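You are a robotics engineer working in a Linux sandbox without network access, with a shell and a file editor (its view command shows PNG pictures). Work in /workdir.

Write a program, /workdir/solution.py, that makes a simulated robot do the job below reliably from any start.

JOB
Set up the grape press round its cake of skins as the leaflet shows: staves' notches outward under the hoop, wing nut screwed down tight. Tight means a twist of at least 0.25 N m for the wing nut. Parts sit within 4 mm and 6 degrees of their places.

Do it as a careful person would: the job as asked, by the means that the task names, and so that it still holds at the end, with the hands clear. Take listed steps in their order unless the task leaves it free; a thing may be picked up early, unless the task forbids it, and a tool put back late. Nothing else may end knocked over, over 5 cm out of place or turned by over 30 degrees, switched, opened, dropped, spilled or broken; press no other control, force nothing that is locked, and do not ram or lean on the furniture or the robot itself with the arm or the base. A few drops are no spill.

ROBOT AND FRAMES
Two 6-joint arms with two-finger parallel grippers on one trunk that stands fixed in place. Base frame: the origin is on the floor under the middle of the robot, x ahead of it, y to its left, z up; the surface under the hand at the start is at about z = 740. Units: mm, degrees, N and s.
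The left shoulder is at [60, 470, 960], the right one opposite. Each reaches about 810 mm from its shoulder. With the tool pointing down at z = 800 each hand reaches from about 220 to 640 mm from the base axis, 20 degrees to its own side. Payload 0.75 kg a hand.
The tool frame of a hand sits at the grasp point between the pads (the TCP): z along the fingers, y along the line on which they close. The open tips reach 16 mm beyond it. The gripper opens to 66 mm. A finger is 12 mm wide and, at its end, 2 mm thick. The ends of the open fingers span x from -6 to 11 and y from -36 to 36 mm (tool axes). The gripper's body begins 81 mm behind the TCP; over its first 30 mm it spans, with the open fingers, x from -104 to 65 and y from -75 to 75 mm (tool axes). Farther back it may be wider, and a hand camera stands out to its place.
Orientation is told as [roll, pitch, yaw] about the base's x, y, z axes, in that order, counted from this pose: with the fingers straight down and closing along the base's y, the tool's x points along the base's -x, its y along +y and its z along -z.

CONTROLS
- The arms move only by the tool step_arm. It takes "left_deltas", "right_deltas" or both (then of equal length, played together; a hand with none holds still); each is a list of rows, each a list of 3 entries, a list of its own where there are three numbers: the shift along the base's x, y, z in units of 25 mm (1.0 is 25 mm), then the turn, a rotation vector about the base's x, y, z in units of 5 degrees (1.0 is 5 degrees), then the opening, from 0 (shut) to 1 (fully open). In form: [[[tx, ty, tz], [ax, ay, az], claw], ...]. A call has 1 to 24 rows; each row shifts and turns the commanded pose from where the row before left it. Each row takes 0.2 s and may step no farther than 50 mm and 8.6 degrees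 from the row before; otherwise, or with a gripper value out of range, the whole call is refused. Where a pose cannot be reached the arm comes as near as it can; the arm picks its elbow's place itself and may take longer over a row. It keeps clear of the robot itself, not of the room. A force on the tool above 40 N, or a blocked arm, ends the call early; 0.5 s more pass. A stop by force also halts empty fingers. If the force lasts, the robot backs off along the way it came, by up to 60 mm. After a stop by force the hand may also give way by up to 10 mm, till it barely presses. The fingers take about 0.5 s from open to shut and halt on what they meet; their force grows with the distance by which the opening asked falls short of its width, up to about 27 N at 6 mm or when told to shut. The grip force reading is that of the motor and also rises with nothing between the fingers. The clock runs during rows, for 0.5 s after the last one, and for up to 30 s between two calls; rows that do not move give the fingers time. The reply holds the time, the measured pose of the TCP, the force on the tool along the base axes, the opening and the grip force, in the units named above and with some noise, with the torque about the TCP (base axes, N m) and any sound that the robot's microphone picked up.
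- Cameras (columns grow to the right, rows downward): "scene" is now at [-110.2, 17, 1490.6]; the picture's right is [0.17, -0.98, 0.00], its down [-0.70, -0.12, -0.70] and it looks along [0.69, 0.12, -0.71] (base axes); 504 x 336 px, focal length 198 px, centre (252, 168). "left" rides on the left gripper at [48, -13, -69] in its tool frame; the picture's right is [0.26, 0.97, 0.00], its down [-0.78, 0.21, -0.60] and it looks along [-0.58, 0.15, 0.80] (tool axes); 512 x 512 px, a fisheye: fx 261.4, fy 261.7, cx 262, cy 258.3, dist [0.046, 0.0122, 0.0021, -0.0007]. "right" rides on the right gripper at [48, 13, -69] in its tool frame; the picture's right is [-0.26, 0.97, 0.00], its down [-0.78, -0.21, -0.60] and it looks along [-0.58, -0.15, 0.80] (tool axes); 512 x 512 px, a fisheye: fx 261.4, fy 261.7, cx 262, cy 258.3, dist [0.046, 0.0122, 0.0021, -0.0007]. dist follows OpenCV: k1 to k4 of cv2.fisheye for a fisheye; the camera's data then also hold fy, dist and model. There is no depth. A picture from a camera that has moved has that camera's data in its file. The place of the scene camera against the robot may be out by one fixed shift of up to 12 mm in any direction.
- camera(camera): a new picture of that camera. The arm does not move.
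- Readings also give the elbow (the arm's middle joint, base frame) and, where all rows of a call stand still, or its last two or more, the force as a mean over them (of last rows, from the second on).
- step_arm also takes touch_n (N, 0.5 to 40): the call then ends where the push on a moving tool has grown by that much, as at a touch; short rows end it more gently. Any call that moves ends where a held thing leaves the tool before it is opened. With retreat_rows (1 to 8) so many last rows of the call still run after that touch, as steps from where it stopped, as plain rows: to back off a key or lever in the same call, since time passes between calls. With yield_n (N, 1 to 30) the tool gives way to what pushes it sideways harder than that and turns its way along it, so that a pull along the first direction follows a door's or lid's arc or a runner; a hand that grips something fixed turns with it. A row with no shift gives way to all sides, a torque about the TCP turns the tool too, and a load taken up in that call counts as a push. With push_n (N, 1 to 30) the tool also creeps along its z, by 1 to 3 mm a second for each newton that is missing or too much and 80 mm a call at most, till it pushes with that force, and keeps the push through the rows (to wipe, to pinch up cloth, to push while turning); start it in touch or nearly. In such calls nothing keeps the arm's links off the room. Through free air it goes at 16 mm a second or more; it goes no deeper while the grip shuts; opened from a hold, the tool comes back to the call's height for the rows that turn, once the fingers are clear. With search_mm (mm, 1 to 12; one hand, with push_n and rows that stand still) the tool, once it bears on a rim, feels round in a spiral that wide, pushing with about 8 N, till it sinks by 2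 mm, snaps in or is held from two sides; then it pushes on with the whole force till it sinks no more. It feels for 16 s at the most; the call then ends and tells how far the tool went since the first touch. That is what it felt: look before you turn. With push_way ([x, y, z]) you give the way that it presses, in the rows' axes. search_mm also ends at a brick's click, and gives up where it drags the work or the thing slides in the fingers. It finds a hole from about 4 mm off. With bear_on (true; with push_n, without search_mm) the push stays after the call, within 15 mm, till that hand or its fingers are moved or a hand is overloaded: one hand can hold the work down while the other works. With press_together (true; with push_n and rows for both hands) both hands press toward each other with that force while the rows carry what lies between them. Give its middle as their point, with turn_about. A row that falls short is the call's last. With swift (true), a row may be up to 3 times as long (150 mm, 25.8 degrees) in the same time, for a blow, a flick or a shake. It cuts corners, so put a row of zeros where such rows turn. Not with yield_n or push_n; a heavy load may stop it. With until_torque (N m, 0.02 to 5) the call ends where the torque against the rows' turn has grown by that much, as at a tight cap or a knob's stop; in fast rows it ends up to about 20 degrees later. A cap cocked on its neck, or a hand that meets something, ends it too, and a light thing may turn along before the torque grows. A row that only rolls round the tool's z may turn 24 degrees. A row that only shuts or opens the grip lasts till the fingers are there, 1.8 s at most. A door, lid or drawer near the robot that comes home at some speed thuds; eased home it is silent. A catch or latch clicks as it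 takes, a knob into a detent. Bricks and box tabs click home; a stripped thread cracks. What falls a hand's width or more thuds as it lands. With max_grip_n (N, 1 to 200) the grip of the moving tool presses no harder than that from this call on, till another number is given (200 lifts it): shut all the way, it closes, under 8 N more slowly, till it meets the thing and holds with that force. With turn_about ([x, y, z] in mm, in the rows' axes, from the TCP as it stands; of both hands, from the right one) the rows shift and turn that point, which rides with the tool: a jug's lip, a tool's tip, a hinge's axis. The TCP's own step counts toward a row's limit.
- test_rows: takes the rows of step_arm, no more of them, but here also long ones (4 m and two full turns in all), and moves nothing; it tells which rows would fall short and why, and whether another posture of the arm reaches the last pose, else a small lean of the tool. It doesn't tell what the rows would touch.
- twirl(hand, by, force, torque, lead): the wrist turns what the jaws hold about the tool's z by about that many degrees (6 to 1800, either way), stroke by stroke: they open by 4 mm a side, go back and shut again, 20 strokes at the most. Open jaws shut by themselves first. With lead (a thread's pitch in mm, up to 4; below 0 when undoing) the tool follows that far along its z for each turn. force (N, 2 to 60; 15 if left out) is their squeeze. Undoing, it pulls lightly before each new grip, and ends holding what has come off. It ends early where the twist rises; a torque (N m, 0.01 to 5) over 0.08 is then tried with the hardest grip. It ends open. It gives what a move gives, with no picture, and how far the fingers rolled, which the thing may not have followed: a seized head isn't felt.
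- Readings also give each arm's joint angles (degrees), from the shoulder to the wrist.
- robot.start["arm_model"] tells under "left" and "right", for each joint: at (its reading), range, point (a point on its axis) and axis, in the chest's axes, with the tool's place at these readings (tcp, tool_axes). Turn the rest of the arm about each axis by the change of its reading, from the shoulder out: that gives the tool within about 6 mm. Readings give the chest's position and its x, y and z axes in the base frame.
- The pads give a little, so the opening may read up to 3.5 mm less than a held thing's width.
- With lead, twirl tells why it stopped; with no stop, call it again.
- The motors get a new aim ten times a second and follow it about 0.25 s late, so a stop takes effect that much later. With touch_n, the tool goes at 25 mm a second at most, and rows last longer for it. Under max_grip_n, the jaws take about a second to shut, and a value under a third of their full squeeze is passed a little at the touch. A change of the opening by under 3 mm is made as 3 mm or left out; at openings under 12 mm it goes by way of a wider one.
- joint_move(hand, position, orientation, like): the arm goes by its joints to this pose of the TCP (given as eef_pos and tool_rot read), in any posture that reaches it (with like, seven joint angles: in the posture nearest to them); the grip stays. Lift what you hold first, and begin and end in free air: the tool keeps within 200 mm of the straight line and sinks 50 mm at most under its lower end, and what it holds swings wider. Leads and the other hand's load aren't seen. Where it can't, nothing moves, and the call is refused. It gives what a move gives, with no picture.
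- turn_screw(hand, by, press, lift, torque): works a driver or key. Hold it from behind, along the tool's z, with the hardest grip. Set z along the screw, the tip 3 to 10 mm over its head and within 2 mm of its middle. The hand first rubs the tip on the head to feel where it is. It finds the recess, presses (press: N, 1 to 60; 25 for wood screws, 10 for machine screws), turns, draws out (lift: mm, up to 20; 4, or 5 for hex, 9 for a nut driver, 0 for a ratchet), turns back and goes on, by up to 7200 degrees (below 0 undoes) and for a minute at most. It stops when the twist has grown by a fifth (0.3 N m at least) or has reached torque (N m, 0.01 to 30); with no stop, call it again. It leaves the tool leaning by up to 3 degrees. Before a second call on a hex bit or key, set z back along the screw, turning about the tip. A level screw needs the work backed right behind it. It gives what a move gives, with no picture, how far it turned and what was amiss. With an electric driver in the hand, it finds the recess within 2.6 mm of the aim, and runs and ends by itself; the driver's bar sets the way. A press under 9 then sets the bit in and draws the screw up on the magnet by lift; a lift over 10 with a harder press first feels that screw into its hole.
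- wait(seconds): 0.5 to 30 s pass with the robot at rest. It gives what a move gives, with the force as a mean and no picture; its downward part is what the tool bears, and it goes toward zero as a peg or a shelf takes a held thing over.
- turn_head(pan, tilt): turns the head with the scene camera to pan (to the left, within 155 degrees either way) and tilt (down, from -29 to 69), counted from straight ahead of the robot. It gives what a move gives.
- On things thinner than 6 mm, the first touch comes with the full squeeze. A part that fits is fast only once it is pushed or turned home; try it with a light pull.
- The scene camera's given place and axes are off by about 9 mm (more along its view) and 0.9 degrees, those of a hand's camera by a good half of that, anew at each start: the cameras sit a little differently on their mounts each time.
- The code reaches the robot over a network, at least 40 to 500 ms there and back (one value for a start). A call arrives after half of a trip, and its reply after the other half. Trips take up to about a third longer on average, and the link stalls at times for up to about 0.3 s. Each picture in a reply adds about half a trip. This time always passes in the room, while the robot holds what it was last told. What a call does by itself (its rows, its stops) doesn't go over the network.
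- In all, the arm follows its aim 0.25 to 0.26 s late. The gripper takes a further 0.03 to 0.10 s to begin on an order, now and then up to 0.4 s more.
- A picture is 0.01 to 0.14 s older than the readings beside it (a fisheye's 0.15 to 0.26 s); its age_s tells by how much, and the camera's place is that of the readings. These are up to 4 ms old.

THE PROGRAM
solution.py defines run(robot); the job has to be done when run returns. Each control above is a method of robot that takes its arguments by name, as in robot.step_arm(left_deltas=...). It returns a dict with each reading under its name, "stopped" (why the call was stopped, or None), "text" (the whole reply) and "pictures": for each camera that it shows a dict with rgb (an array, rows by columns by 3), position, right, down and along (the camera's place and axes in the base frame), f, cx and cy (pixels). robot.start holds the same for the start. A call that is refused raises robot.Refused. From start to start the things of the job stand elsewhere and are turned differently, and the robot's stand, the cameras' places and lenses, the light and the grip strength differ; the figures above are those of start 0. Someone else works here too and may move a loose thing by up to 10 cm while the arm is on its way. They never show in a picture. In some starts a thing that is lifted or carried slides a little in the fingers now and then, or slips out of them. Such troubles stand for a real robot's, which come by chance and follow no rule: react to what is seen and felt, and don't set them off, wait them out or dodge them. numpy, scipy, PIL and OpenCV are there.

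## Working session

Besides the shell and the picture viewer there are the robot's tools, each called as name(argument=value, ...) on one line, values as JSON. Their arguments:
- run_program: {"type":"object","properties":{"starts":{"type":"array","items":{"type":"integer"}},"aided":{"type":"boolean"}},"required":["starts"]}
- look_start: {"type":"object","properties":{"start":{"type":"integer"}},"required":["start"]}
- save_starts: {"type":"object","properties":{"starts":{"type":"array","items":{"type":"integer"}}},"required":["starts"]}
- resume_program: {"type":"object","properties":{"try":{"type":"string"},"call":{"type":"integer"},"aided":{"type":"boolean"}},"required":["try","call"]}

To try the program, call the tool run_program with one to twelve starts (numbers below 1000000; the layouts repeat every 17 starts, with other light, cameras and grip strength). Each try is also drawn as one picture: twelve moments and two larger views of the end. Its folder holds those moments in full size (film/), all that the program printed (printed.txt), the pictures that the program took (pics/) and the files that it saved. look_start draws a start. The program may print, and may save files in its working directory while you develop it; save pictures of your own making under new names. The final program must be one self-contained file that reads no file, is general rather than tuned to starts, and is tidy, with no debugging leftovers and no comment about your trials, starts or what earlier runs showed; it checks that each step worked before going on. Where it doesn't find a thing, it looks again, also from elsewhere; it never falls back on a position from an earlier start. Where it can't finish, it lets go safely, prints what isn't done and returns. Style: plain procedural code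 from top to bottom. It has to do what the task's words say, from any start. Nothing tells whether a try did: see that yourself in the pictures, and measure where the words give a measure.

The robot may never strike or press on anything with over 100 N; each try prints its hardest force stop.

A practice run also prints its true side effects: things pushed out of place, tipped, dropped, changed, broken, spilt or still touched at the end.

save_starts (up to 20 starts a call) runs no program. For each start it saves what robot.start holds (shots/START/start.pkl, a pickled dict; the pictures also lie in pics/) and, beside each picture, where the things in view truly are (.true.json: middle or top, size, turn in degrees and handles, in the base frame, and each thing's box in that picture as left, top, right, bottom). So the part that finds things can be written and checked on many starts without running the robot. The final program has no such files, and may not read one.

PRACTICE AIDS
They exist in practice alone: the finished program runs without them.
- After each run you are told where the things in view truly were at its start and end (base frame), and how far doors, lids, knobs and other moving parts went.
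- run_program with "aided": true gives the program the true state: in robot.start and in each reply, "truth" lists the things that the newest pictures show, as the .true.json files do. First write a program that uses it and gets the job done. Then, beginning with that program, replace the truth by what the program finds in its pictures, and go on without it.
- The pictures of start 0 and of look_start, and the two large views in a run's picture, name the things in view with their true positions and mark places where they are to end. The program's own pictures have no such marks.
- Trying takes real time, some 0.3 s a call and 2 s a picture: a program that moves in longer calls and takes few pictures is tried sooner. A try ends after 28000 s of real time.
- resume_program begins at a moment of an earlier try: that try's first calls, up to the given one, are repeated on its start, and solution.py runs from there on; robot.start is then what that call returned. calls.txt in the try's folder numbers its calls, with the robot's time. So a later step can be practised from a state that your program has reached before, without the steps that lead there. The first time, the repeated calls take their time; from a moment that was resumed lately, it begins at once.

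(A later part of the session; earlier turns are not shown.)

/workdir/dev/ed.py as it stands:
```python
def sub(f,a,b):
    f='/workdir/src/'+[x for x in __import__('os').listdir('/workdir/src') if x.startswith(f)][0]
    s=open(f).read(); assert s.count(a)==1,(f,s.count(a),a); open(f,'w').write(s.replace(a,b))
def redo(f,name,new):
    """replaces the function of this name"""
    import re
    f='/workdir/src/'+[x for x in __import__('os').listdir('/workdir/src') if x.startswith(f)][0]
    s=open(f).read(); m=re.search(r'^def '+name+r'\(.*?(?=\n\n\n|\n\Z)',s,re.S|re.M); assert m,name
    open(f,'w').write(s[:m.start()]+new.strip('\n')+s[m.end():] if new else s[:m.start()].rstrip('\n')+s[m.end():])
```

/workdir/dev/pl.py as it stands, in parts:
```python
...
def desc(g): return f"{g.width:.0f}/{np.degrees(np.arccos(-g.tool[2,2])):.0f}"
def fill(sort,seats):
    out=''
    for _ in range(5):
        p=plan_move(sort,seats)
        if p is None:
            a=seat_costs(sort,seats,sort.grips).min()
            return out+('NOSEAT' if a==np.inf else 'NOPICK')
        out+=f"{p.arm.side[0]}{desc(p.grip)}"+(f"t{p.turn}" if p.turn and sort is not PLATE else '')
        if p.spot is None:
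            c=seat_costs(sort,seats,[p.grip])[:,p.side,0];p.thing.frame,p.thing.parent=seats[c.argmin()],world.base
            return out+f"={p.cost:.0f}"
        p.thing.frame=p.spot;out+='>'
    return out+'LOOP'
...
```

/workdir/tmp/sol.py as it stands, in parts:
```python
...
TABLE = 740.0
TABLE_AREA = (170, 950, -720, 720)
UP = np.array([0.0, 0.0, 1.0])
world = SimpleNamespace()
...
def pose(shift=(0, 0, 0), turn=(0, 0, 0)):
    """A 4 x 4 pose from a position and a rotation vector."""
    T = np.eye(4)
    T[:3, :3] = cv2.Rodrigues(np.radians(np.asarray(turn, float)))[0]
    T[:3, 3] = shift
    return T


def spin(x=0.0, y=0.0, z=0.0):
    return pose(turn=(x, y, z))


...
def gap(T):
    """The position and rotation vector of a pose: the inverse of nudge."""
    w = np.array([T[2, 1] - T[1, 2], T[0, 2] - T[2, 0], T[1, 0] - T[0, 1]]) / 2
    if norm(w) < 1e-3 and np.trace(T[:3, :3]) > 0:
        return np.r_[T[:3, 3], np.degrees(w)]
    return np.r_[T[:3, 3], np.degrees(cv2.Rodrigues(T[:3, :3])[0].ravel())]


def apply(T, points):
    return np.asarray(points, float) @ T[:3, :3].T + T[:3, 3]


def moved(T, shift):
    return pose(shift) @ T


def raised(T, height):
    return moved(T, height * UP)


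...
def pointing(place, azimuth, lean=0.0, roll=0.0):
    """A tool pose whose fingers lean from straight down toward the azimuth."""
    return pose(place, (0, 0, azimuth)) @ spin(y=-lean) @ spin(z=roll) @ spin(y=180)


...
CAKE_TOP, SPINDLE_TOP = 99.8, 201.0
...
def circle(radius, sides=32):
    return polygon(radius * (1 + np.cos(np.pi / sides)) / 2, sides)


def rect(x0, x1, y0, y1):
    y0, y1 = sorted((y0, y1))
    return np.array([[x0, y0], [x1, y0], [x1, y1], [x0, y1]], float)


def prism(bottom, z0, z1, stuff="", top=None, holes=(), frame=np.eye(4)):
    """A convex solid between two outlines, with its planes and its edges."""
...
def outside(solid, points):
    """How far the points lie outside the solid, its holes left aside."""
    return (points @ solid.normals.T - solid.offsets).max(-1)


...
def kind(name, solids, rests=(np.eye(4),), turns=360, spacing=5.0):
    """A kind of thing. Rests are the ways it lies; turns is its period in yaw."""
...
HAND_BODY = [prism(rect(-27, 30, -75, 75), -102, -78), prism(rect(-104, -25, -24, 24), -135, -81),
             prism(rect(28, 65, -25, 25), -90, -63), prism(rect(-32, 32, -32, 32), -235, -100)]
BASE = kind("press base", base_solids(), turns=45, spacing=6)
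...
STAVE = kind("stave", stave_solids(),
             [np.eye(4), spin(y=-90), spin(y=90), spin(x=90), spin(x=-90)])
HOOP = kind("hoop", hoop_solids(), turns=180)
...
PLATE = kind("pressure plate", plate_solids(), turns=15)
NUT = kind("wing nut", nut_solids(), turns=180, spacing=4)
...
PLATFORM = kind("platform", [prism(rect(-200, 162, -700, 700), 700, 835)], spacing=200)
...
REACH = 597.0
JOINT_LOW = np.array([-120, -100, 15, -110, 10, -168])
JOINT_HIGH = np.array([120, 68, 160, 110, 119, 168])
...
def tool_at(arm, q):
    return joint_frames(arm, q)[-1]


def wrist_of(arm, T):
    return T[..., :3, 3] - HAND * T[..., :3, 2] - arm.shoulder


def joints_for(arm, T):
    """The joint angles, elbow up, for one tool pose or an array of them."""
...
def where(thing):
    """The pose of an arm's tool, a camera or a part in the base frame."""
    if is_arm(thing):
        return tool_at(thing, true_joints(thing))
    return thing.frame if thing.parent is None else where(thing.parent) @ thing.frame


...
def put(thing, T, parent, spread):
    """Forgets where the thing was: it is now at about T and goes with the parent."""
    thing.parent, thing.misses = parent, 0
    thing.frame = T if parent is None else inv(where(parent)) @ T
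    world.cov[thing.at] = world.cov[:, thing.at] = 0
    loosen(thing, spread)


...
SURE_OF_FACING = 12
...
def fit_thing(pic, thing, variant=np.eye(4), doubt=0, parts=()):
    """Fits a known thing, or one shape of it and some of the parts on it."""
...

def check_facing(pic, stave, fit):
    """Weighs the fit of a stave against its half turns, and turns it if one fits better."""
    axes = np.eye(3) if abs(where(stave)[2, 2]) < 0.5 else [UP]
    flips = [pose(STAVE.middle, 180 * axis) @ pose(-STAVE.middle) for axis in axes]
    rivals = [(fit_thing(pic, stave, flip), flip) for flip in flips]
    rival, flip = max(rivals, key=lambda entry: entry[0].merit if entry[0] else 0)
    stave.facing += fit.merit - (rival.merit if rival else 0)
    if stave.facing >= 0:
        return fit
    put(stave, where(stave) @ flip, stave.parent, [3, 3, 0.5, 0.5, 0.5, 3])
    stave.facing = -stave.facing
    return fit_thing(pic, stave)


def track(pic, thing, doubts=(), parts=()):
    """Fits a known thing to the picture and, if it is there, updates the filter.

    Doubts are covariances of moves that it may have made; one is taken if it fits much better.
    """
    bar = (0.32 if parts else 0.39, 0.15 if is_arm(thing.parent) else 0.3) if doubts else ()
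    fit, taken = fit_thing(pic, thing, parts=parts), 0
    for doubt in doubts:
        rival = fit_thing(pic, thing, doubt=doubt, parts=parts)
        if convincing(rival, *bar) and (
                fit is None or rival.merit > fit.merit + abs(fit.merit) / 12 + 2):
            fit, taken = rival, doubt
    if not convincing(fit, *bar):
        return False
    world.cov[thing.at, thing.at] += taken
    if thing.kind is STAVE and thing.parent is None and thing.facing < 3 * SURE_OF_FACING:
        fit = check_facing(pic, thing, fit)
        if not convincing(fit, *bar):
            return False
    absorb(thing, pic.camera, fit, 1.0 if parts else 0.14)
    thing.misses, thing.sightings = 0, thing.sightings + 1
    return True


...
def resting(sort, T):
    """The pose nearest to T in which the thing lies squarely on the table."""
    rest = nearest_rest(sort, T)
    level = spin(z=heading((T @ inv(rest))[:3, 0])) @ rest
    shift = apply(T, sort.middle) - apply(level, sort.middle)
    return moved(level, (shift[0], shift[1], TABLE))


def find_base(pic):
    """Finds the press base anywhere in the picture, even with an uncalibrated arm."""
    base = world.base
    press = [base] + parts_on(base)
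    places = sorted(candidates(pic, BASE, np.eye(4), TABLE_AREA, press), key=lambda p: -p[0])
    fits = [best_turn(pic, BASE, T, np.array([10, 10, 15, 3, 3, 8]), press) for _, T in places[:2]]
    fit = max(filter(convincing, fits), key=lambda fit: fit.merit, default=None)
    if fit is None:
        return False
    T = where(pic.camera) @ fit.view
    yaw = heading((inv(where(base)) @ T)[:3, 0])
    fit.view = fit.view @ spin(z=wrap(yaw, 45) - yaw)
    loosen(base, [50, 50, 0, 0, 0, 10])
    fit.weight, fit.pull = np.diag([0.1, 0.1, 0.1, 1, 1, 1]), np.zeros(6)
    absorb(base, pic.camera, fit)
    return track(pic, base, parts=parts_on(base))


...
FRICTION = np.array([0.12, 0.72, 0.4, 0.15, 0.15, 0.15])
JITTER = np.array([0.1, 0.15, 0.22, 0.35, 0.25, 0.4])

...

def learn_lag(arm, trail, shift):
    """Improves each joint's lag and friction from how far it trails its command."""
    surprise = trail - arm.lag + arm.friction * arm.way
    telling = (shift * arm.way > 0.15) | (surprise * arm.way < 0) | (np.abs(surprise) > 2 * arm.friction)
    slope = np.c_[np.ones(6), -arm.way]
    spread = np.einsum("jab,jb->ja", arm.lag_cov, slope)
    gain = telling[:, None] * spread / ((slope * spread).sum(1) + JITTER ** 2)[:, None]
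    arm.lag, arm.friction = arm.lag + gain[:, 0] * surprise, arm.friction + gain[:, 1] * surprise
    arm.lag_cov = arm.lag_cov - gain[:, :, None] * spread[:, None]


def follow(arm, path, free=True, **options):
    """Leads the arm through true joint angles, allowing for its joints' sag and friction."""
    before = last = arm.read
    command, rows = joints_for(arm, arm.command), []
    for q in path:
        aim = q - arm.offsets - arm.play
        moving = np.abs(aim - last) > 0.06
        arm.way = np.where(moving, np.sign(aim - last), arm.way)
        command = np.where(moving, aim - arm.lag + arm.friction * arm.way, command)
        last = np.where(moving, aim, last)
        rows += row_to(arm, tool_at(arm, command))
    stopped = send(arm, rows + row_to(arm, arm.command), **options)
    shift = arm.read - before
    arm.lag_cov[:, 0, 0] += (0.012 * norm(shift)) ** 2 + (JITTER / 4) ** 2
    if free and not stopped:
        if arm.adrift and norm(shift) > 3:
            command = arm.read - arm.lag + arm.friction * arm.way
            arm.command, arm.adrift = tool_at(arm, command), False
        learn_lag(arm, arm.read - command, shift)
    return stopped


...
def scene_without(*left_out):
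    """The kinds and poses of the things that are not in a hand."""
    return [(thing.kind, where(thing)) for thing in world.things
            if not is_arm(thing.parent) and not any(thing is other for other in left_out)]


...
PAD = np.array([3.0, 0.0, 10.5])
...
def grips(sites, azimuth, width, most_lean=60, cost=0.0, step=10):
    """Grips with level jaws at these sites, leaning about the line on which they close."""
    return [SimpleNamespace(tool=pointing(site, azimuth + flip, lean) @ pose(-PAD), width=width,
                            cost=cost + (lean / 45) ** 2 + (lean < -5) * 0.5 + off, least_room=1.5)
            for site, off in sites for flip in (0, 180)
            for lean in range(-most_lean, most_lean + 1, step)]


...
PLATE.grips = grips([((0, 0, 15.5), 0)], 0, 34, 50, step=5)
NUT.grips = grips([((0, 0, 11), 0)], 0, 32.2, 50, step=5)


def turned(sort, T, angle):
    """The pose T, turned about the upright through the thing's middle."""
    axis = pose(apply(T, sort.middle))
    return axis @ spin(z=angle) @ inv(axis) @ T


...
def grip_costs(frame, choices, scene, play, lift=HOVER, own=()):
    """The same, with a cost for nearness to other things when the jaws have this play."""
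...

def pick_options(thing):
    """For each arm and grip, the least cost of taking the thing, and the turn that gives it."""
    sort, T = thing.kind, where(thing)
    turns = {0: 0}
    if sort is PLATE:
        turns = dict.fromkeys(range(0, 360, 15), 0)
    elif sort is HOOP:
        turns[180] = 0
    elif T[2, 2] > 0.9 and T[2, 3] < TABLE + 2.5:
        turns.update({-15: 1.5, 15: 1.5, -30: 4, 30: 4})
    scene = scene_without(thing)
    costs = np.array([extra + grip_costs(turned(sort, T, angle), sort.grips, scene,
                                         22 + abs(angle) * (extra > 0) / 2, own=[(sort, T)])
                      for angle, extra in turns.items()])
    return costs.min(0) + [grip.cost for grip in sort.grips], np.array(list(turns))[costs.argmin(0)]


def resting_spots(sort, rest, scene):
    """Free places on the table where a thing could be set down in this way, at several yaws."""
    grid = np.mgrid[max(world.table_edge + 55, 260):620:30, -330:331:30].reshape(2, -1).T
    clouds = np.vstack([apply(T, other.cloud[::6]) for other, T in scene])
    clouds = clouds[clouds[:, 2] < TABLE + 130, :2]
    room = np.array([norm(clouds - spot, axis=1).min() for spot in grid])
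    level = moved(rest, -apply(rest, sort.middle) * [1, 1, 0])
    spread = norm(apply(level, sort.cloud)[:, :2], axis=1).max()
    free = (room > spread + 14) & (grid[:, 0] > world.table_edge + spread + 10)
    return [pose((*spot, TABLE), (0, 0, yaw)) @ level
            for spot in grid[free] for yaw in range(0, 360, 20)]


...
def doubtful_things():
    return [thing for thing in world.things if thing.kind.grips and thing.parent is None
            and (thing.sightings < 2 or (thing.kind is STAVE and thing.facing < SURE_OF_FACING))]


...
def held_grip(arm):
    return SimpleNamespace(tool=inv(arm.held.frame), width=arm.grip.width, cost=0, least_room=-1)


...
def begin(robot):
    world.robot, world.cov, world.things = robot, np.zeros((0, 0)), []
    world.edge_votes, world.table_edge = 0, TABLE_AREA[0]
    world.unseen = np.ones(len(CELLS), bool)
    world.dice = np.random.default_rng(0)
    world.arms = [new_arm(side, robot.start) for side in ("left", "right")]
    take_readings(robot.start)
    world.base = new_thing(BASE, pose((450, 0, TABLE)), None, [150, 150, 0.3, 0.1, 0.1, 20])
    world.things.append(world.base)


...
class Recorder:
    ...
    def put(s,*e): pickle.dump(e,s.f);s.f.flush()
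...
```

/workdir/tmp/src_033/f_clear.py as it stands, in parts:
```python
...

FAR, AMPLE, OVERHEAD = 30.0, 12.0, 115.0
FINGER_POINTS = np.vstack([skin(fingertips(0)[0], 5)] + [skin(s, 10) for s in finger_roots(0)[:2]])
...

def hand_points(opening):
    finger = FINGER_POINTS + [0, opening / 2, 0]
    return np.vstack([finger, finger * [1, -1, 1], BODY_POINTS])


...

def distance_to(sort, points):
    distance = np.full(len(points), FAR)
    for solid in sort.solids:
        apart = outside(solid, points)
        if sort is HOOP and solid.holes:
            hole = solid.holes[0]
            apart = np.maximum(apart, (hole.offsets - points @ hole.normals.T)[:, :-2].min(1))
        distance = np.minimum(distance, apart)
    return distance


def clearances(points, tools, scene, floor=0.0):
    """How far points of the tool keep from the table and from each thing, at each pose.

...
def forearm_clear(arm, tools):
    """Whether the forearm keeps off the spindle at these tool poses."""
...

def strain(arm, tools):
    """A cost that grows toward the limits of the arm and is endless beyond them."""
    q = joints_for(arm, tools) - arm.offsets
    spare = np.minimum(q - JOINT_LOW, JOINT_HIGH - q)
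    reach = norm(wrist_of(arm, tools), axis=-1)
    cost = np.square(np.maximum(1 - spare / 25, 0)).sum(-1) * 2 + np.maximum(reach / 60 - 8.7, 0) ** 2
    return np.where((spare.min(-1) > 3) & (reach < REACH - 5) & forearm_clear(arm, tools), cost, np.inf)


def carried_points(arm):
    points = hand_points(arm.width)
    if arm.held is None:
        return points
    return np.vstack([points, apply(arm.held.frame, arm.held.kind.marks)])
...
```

```bash
cd /workdir/dev; cat > /tmp/e1.py <<'EOF'
from ed import *
# ---- A lookalikes
redo('d','check_facing','''
def lookalikes(thing):
    """The turns of a loose or held thing that leave its outline much the same."""
    if thing.parent is world.base or thing.kind not in (STAVE, HOOP):
        return []
    if thing.kind is HOOP:
        return [spin(z=yaw) for yaw in (45, 90, 135)]
    axes = np.eye(3) if where(thing)[2, 2] < 0.95 else [UP]
    return [pose(STAVE.middle, 180 * axis) @ pose(-STAVE.middle) for axis in axes]


def best_variant(pic, thing, variants, doubt=0):
    """The merit of the best fit among these turns of a thing, and that turn."""
    fits = [fit_thing(pic, thing, variant, doubt) for variant in variants]
    merits = [fit.merit if fit else 0 for fit in fits]
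    return max(merits), variants[np.argmax(merits)]


def check_facing(pic, thing, fit):
    """Weighs the fit of a thing against its lookalikes, and turns it if one fits better."""
    merit, turn = best_variant(pic, thing, lookalikes(thing))
    thing.facing += fit.merit - merit
    if thing.facing >= 0:
        return fit
    level = thing.parent is None and lies_flat(thing)
    spread = [3, 3, 0.5, 0.5, 0.5, 3] if level else [2, 2, 2, 3, 3, 3]
    put(thing, where(thing) @ turn, thing.parent, spread)
    thing.facing = -thing.facing
    return fit_thing(pic, thing)
''')
sub('d',"if thing.kind is STAVE and thing.parent is None and thing.facing < 3 * SURE_OF_FACING:","if lookalikes(thing) and thing.facing < 3 * SURE_OF_FACING:")
sub('d','''def find_base(pic):''','''def lies_flat(thing):
    """Whether a loose thing lies squarely on the table."""
    T = where(thing)
    off = gap(inv(resting(thing.kind, T) @ pose(thing.kind.middle)) @ T @ pose(thing.kind.middle))
    return norm(off[:3]) < 2.5 and norm(off[3:]) < 4


def find_base(pic):''')
sub('h',"(thing.sightings < 2 or (thing.kind is STAVE and thing.facing < SURE_OF_FACING))","(thing.sightings < 2 or (lookalikes(thing) and thing.facing < SURE_OF_FACING))")
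# ---- I lag
redo('e','learn_lag','''
def learn_lag(arm, command, shift):
    """Improves each joint's lag and friction from how far it trails its command.

    After a stop, or where no lag can explain it, the command was not what it was taken for.
    """
    surprise = arm.read - command - arm.lag + arm.friction * arm.way
    telling = (shift * arm.way > 0.15) | (surprise * arm.way < 0)
    telling |= np.abs(surprise) > 2 * arm.friction
    if arm.adrift or np.abs(surprise).max() > 1.8:
        arm.command = tool_at(arm, command + surprise * (telling | (norm(shift) > 3)))
        arm.adrift = norm(shift) <= 3
        return
    slope = np.c_[np.ones(6), -arm.way]
    spread = np.einsum("jab,jb->ja", arm.lag_cov, slope)
    gain = telling[:, None] * spread / ((slope * spread).sum(1) + JITTER ** 2)[:, None]
    lag, arm.friction = arm.lag + gain[:, 0] * surprise, arm.friction + gain[:, 1] * surprise
    arm.lag = np.clip(lag, *LAG_RANGE)
    arm.command = tool_at(arm, command + lag - arm.lag)
    arm.lag_cov = arm.lag_cov - gain[:, :, None] * spread[:, None]
''')
sub('e','''        if arm.adrift and norm(shift) > 3:
            command = arm.read - arm.lag + arm.friction * arm.way
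            arm.command, arm.adrift = tool_at(arm, command), False
        learn_lag(arm, arm.read - command, shift)
''','''        learn_lag(arm, command, shift)
''')
sub('e','''JITTER = ''','''LAG_RANGE = np.array([[-0.6, -0.6, -0.8, -0.8, -0.8, -0.8], [0.6, 2.0, 1.2, 0.8, 0.8, 0.8]])
JITTER = ''')
sub('f',"30.0, 12.0, 115.0","30.0, 12.0, 135.0")
# ---- H body guard
redo('f','strain','''
def strain(arm, tools):
    """A cost that grows toward the limits of the arm and is endless beyond them."""
    q = joints_for(arm, tools) - arm.offsets
    spare = np.minimum(q - JOINT_LOW, JOINT_HIGH - q)
    reach = norm(wrist_of(arm, tools), axis=-1)
    corners = BODY_CORNERS @ tools[..., :3, :3].swapaxes(-1, -2) + tools[..., None, :3, 3]
    room = outside(PLATFORM.solids[0], corners).min(-1)
    cost = (2 * np.square(np.maximum(1 - spare / 25, 0)).sum(-1)
            + np.maximum(reach / 60 - 8.7, 0) ** 2 + np.maximum(4 - room / 10, 0) ** 2)
    possible = (spare.min(-1) > 3) & (reach < REACH - 5) & forearm_clear(arm, tools)
    return np.where(possible, cost, np.inf)
''')
sub('f','''

def hand_points''','''BODY_CORNERS = np.vstack([solid.corners for solid in HAND_BODY])


def hand_points''')
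redo('f','distance_to','''
def distance_to(sort, points):
    """How far points lie outside a thing. The hoop's and the basin's hollows count as room."""
    distance = np.full(len(points), FAR)
    for solid in sort.solids:
        apart = outside(solid, points)
        if sort in (HOOP, BASE) and solid is sort.solids[0]:
            inside = solid.holes[0].offsets - points @ solid.holes[0].normals.T
            floor = inside[:, -1] if sort is BASE else FAR
            apart = np.maximum(apart, np.minimum(inside[:, :-2].min(1), floor))
        distance = np.minimum(distance, apart)
    return distance
''')
EOF
python3 /tmp/e1.py; cd /workdir; grep -n "BODY_CORNERS" -B2 -A3 src/f_clear.py | head -20
cat > tmp/t1.py <<'EOF'
import sys; sys.path.insert(0,'/workdir/dev')
from h import *
for az in (0,20,30,40,50):
    gs=grips([((0,0,11),0)],az,32.2,50,step=10)
    print(az,[round(distance_to(kind('w',NUT.solids[1:]),apply(g.tool,hand_points(32.2))).min(),1) for g in gs[:11]])
for site in ((24,0,27),(23,0,24)):
    gs=grips([(site,0)],0,8.2,60,step=10)
    print(site,[round(distance_to(kind('w',NUT.solids[:1]),apply(g.tool,hand_points(8.2))).min(),1) for g in gs[:13]])
EOF
python3 tmp/t1.py
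```

```text
0 [np.float64(12.2), np.float64(12.2), np.float64(12.2), np.float64(12.2), np.float64(12.2), np.float64(12.2), np.float64(12.2), np.float64(12.2), np.float64(12.2), np.float64(12.2), np.float64(12.2)]
20 [np.float64(4.2), np.float64(4.4), np.float64(4.3), np.float64(4.8), np.float64(6.3), np.float64(8.2), np.float64(8.2), np.float64(4.4), np.float64(5.2), np.float64(4.7), np.float64(4.2)]
30 [np.float64(0.2), np.float64(0.5), np.float64(0.8), np.float64(1.1), np.float64(1.9), np.float64(4.2), np.float64(4.4), np.float64(2.1), np.float64(0.7), np.float64(0.6), np.float64(0.6)]
40 [np.float64(-2.5), np.float64(-2.5), np.float64(-2.0), np.float64(-2.5), np.float64(-1.9), np.float64(0.5), np.float64(0.8), np.float64(-1.5), np.float64(-1.9), np.float64(-2.7), np.float64(-2.2)]
50 [np.float64(-3.2), np.float64(-3.8), np.float64(-4.0), np.float64(-3.9), np.float64(-3.8), np.float64(-2.9), np.float64(-2.3), np.float64(-3.8), np.float64(-4.0), np.float64(-4.0), np.float64(-4.0)]
(24, 0, 27) [np.float64(6.7), np.float64(7.0), np.float64(7.2), np.float64(7.1), np.float64(6.5), np.float64(6.1), np.float64(5.5), np.float64(4.5), np.float64(3.7), np.float64(4.4), np.float64(4.9), np.float64(3.8), np.float64(3.4)]
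(23, 0, 24) [np.float64(5.8), np.float64(5.3), np.float64(4.8), np.float64(4.8), np.float64(4.6), np.float64(3.5), np.float64(2.5), np.float64(2.2), np.float64(2.8), np.float64(3.1), np.float64(1.9), np.float64(1.7), np.float64(1.2)]Traceback (most recent call last):
  File "/tmp/e1.py", line 1, in <module>
    from ed import *
ModuleNotFoundError: No module named 'ed'
```

```bash
cd /workdir/dev; export PYTHONPATH=/workdir/dev; python3 /tmp/e1.py; cat > /tmp/e2.py <<'EOF'
from ed import *
redo('g','grips','''
def grips(sites, azimuth, width, most_lean=60, cost=0.0, step=10, fits=True):
    """Grips with level jaws at these sites, leaning about the line on which they close.

    A grip that doesn't fit serves only to carry the thing to a better place.
    """
    return [SimpleNamespace(tool=pointing(site, azimuth + flip, lean) @ pose(-PAD), width=width,
                            cost=cost + (lean / 45) ** 2 + (lean < -5) * 0.5 + off,
                            least_room=1.5, fits=fits)
            for site, off in sites for flip in (0, 180)
            for lean in range(-most_lean, most_lean + 1, step)]
''')
sub('g','''NUT.grips = grips([((0, 0, 11), 0)], 0, 32.2, 50, step=5)
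''','''NUT.grips = [grip for azimuth in (0, -22, 22) for grip in
             grips([((0, 0, 11), abs(azimuth) / 15)], azimuth, 32.2, 50, step=5)]
NUT.grips += grips([((x, 0, 26), 2) for x in (-24, 24)], 0, 8.2, fits=False)
''')
redo('g','pick_options','''
def pick_options(thing, to_come=()):
    """For each arm and grip, the least cost of taking the thing, and the turn that gives it.

    The jaws can turn a light, upright thing a little as they close on its flat sides.
    """
    sort, T = thing.kind, where(thing)
    turns = {0: 0}
    if sort is PLATE:
        turns = dict.fromkeys(range(0, 360, 15), 0)
    elif sort is HOOP:
        turns[180] = 0
    elif sort is not NUT and T[2, 2] > 0.9 and T[2, 3] < TABLE + 2.5:
        turns.update({-15: 1.5, 15: 1.5, -30: 4, 30: 4})
    scene = scene_without(thing) + list(to_come)
    costs = np.array([extra + grip_costs(turned(sort, T, angle), sort.grips, scene,
                                         22 + abs(angle) * (extra > 0) / 2, own=[(sort, T)])
                      for angle, extra in turns.items()])
    least = costs.min(0) + [grip.cost for grip in sort.grips]
    return least, np.array(list(turns))[costs.argmin(0)]
''')
redo('g','seat_costs','''
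def seat_costs(sort, seats, choices, shift=(0, 0, 0)):
    """For each seat, arm and grip, the cost of bringing a thing there and seeing it well.

    A lens close to the spindle is blinded by it, and one straight over a stave misses its foot.
    """
    base, costs = moved(where(world.base), shift), []
    scene = scene_without(world.base) + [(BASE, base)]
    lenses = np.array([[(grip.tool @ arm.camera.frame)[:3, 3] for grip in choices]
                       for arm in world.arms])
    given = np.maximum(60 - norm(lenses[..., :2], axis=2), 0) / 12 * (sort is STAVE)
    given += [0 if grip.fits else np.inf for grip in choices]
    for seat in seats:
        squint = np.maximum(70 - norm(apply(seat, lenses) - SPINDLE_TOP * UP, axis=2), 0) / 12
        costs.append(given + squint + grip_costs(raised(base @ seat, sort.short), choices, scene,
                                                 4, sort.lift - sort.short))
    return np.array(costs)
''')
sub('g','''    clouds = clouds[clouds[:, 2] < TABLE + 130, :2]
''','''    clouds = np.vstack([clouds[clouds[:, 2] < TABLE + 130, :2], *world.bad_spots])
''')
sub('b','''STOCK = ''','''BUILT = kind("built press", [prism(circle(70, 16), 40, 128), prism(circle(55, 16), 128, 165),
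                             prism(rect(-7, 7, -91, 91), 106, 124)], spacing=20)
STOCK = ''')
sub('z','''    world.edge_votes, world.table_edge = 0, TABLE_AREA[0]
''','''    world.edge_votes, world.table_edge, world.bad_spots = 0, TABLE_AREA[0], []
''')
sub('i','''    return SimpleNamespace(tool=inv(arm.held.frame), width=arm.grip.width, cost=0, least_room=-1)''',
'''    return SimpleNamespace(tool=inv(arm.held.frame), width=arm.grip.width, cost=0,
                           least_room=-1, fits=arm.grip.fits)''')
EOF
python3 /tmp/e2.py; cd /workdir; sed -i "s/^def fill(sort,seats):/def fill(sort,seats):\n    world.bad_spots=[]/" dev/pl.py; (time python3 dev/pl.py 0 1 2 3 4 5 6 7 8 > tmp/pl1.txt 2>&1 & python3 dev/pl.py 9 10 11 12 13 14 15 16 > tmp/pl2.txt 2>&1; wait); cat tmp/pl1.txt tmp/pl2.txt
```

```text
Traceback (most recent call last):
  File "/workdir/dev/pl.py", line 1, in <module>
    from h import *
  File "/workdir/dev/h.py", line 6, in <module>
    from sol import *
  File "/workdir/tmp/sol.py", line 10, in <module>
    import cv2
ModuleNotFoundError: No module named 'cv2'
Traceback (most recent call last):
  File "/workdir/dev/pl.py", line 1, in <module>
    from h import *
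  File "/workdir/dev/h.py", line 6, in <module>
    from sol import *
  File "/workdir/tmp/sol.py", line 10, in <module>
    import cv2
ModuleNotFoundError: No module named 'cv2'
real	0m0.069s
user	0m0.059s
sys	0m0.008s
```

```bash
cd /workdir; (python3 dev/pl.py 0 1 2 3 4 5 6 7 8 > tmp/pl1.txt 2>&1 & python3 dev/pl.py 9 10 11 12 13 14 15 16 > tmp/pl2.txt 2>&1; wait); cat tmp/pl1.txt tmp/pl2.txt
```

```text
0 [419.   3.] 0:l7/50=3 1:l7/30t-15=5 7:l7/0>r7/30=3 2:l7/30t15=5 6:l7/40=3 3:r7/40=4 5:l7/30=3 4:l7/40=6 | r5/20t180=2 | r14/30>l14/30=6 r14/20=6 | r24/30=3 r24/30=3 | r34/30=2 l32/20=2 40s
1 [451. -44.] 0:r7/40=3 1:l7/30=3 7:l7/0>r7/30=3 2:l7/30=3 6:l38/20>r7/40=2 3:l38/40=7 5:l7/40>l7/40=3 4:l38/50t-30=12 | r5/15=2 | r14/20=5 r14/20=4 | r24/30=3 r24/10=5 | r34/25=2 l32/35=5 74s
2 [367.  -8.] 0:r7/40=2 1:l7/30=3 7:l7/0>r7/30=3 2:l7/40=2 6:l7/30=4 3:l7/20=3 5:l7/20=3 4:l7/20=4 | r5/5=1 | r14/20=5 r14/20t15=7 | r24/20=3 r24/10=4 | r34/20=2 r32/20=2 49s
3 [474. -27.] 0:l7/50=4 1:l7/30=3 7:r7/30=3 2:l7/30=3 6:l7/0>r7/40=2 3:l38/30=6 5:l7/40=3 4:l38/50=6 | r5/20=2 | r14/20=7 r14/0>r14/20=4 | r24/40=4 r24/10=4 | r34/30=2 l32/40=3 59s
4 [500. -39.] 0:l7/0>r7/50=3 1:l7/40=3 7:l7/0>r7/30=2 2:l7/40=3 6:l7/60=6 3:l38/40=6 5:l7/40=3 4:l7/40>r7/20=3 | r5/30t180=2 | r14/20>l14/30=6 r14/20=5 | r24/30=3 r24/30=3 | r34/35=2 l32/45=6 63s
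5 [522.  55.] 0:l7/50=5 1:l7/30=3 7:l7/0>r7/40=3 2:l7/30=4 6:l7/50=4 3:l7/20=5 5:l7/30=4 4:l7/20=5 | r5/0t180>l5/35=3 | r14/20>l14/20=5 r14/50t15=12 | r24/0>l24/40=4 r24/40=6 | r34/50=4 l32/25=3 59s
6 [474. -84.] 0:r7/30t30=8 1:l7/40=3 7:l7/0>r7/30=3 2:l7/50=3 6:l7/0>r7/40=2 3:l7/40>r7/30=3 5:l7/40>r7/30=3 4:NOPICK | r5/0=2 | r14/20=4 r14/20=5 | r24/30=4 r24/40t30>r24/30=3 | r34/20=2 r8/50>r32/20=2 77s
7 [499. -86.] 0:l7/0>r7/50=3 1:l7/40=3 7:l7/0>r7/30=2 2:r7/50=4 6:l7/10>r7/40=2 3:l38/40=5 5:l7/50=5 4:l7/40=6 | r5/15=2 | r14/20=7 r14/20=6 | r24/30=3 r24/10=4 | r34/25=2 l32/50=5 55s
8 [415.  -8.] 0:l7/40=3 1:l7/30=3 7:r7/40t-15=8 2:l7/30=3 6:l7/50=4 3:l7/20=3 5:l7/30=3 4:l7/30=4 | r5/20t180=2 | r14/20=5 r14/40>r14/20=4 | r24/30=4 r24/10=4 | r34/25=2 l32/30=2 29s
9 [535.  10.] 0:NOSEAT 1:l7/40=3 7:r7/40=3 2:l7/40=2 6:r38/50t15=8 3:r7/40=3 5:l7/40=3 4:l38/50t15=7 | r5/40t180=3 | r14/10>l14/30=6 r14/30>r14/40=7 | r24/50=6 r24/40t15=9 | r34/45=3 l32/35=3 32s
10 [483.  46.] 0:l7/30=3 1:l7/30=3 7:r7/40=3 2:l7/20=4 6:l7/50=5 3:l7/20=3 5:l7/20=5 4:l38/100>l7/20=4 | r5/35=3 | r14/0>l14/20=4 r14/30=6 | r24/50t-15=9 r24/30t-15=8 | r34/35=4 l32/30=2 33s
11 [435. -90.] 0:r7/30=3 1:l7/40=3 7:r7/20=3 2:r7/30=3 6:r7/50=5 3:l38/40=6 5:l7/40=4 4:l7/30t-30=10 | r5/0=1 | r14/20=4 r14/20=5 | r24/30=3 r24/30=4 | r34/15=2 l32/35=4 24s
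12 [461. -22.] 0:r7/40=3 1:l7/30=3 7:l7/0>r7/30=3 2:l7/40=2 6:l7/50t15=8 3:l38/30=7 5:l7/30=3 4:l38/40t15=7 | r5/20=2 | r14/30=7 r14/20=5 | r24/30t15=5 r24/40t-15=8 | r34/30=2 l32/35=4 39s
13 [ 474. -107.] 0:r7/30=3 1:l7/40=3 7:r7/30=4 2:l7/50=5 6:r7/40t-15=5 3:l38/40=5 5:l7/50t-15=8 4:l7/40=6 | r5/0=1 | r14/20t-15=8 r14/20=5 | r24/30=3 r24/30=4 | r34/20=2 l32/50=7 27s
14 [508. -42.] 0:r7/50t-15=6 1:l7/40=3 7:r7/30=3 2:l7/40=3 6:r38/40=5 3:l38/30=7 5:l7/40=4 4:l7/30=6 | r5/25=2 | r14/30=6 r14/20=6 | r24/30=4 r24/10=5 | r34/35=2 l32/40=4 26s
15 [421. -38.] 0:l7/50=3 1:l7/30=2 7:r7/20=3 2:l7/30=3 6:r7/20=4 3:r7/30=3 5:l7/40=3 4:l7/20t15=5 | r5/5=2 | r14/20=5 r14/20=5 | r24/30=3 r24/30=3 | r34/20=2 l32/35=2 36s
16 [420. 103.] 0:l7/30=3 1:l7/30=3 7:l7/10=6 2:l7/30=3 6:l7/40=3 3:l7/20=3 5:l7/30=3 4:l7/20=4 | r5/40t180=3 | r14/20>l14/20=4 r14/50t-15>l14/20=4 | r24/50=4 r24/30=4 | r34/40=3 l32/10=3 40s
```

```bash
cd /workdir; diff -rq tmp/src_033 src; grep -n "2\.5" src/i_handle.py src/j_fit.py | head -20
```

```text
Files tmp/src_033/b_shapes.py and src/b_shapes.py differ
Files tmp/src_033/d_vision.py and src/d_vision.py differ
Files tmp/src_033/e_motion.py and src/e_motion.py differ
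Files tmp/src_033/f_clear.py and src/f_clear.py differ
Files tmp/src_033/g_plan.py and src/g_plan.py differ
Files tmp/src_033/h_look.py and src/h_look.py differ
Files tmp/src_033/i_handle.py and src/i_handle.py differ
Files tmp/src_033/z_run.py and src/z_run.py differ
src/i_handle.py:46:    settle(arm, goal(22), 2.5, PAD)
src/i_handle.py:56:    if not -4.5 < arm.width - grip.width < 2.5:
src/i_handle.py:61:    put(thing, where(arm) @ nudge(miss) @ inv(grip.tool), arm, [1.5, 1.5, 1.5, 2.5, 2.5, 2.5])
src/i_handle.py:74:    return A @ np.diag(np.square([size, 0.15, size, 0.25, 2.5 * size, 0.25])) @ A.T
src/i_handle.py:79:    if arm.width < 2.5:
src/i_handle.py:145:    if arm.width < 2.5:
src/j_fit.py:39:            feed(arm, [at(1, 1, 2.5, 10)])
src/j_fit.py:49:        if max(felt, error[2]) < 9 and norm(error[:2]) < 6 and arm.width > 2.5:
src/j_fit.py:122:        if error[2] < 2 and norm(error[:2]) < 2.5:
src/j_fit.py:222:    if arm.held is not None and arm.width < 2.5:
```

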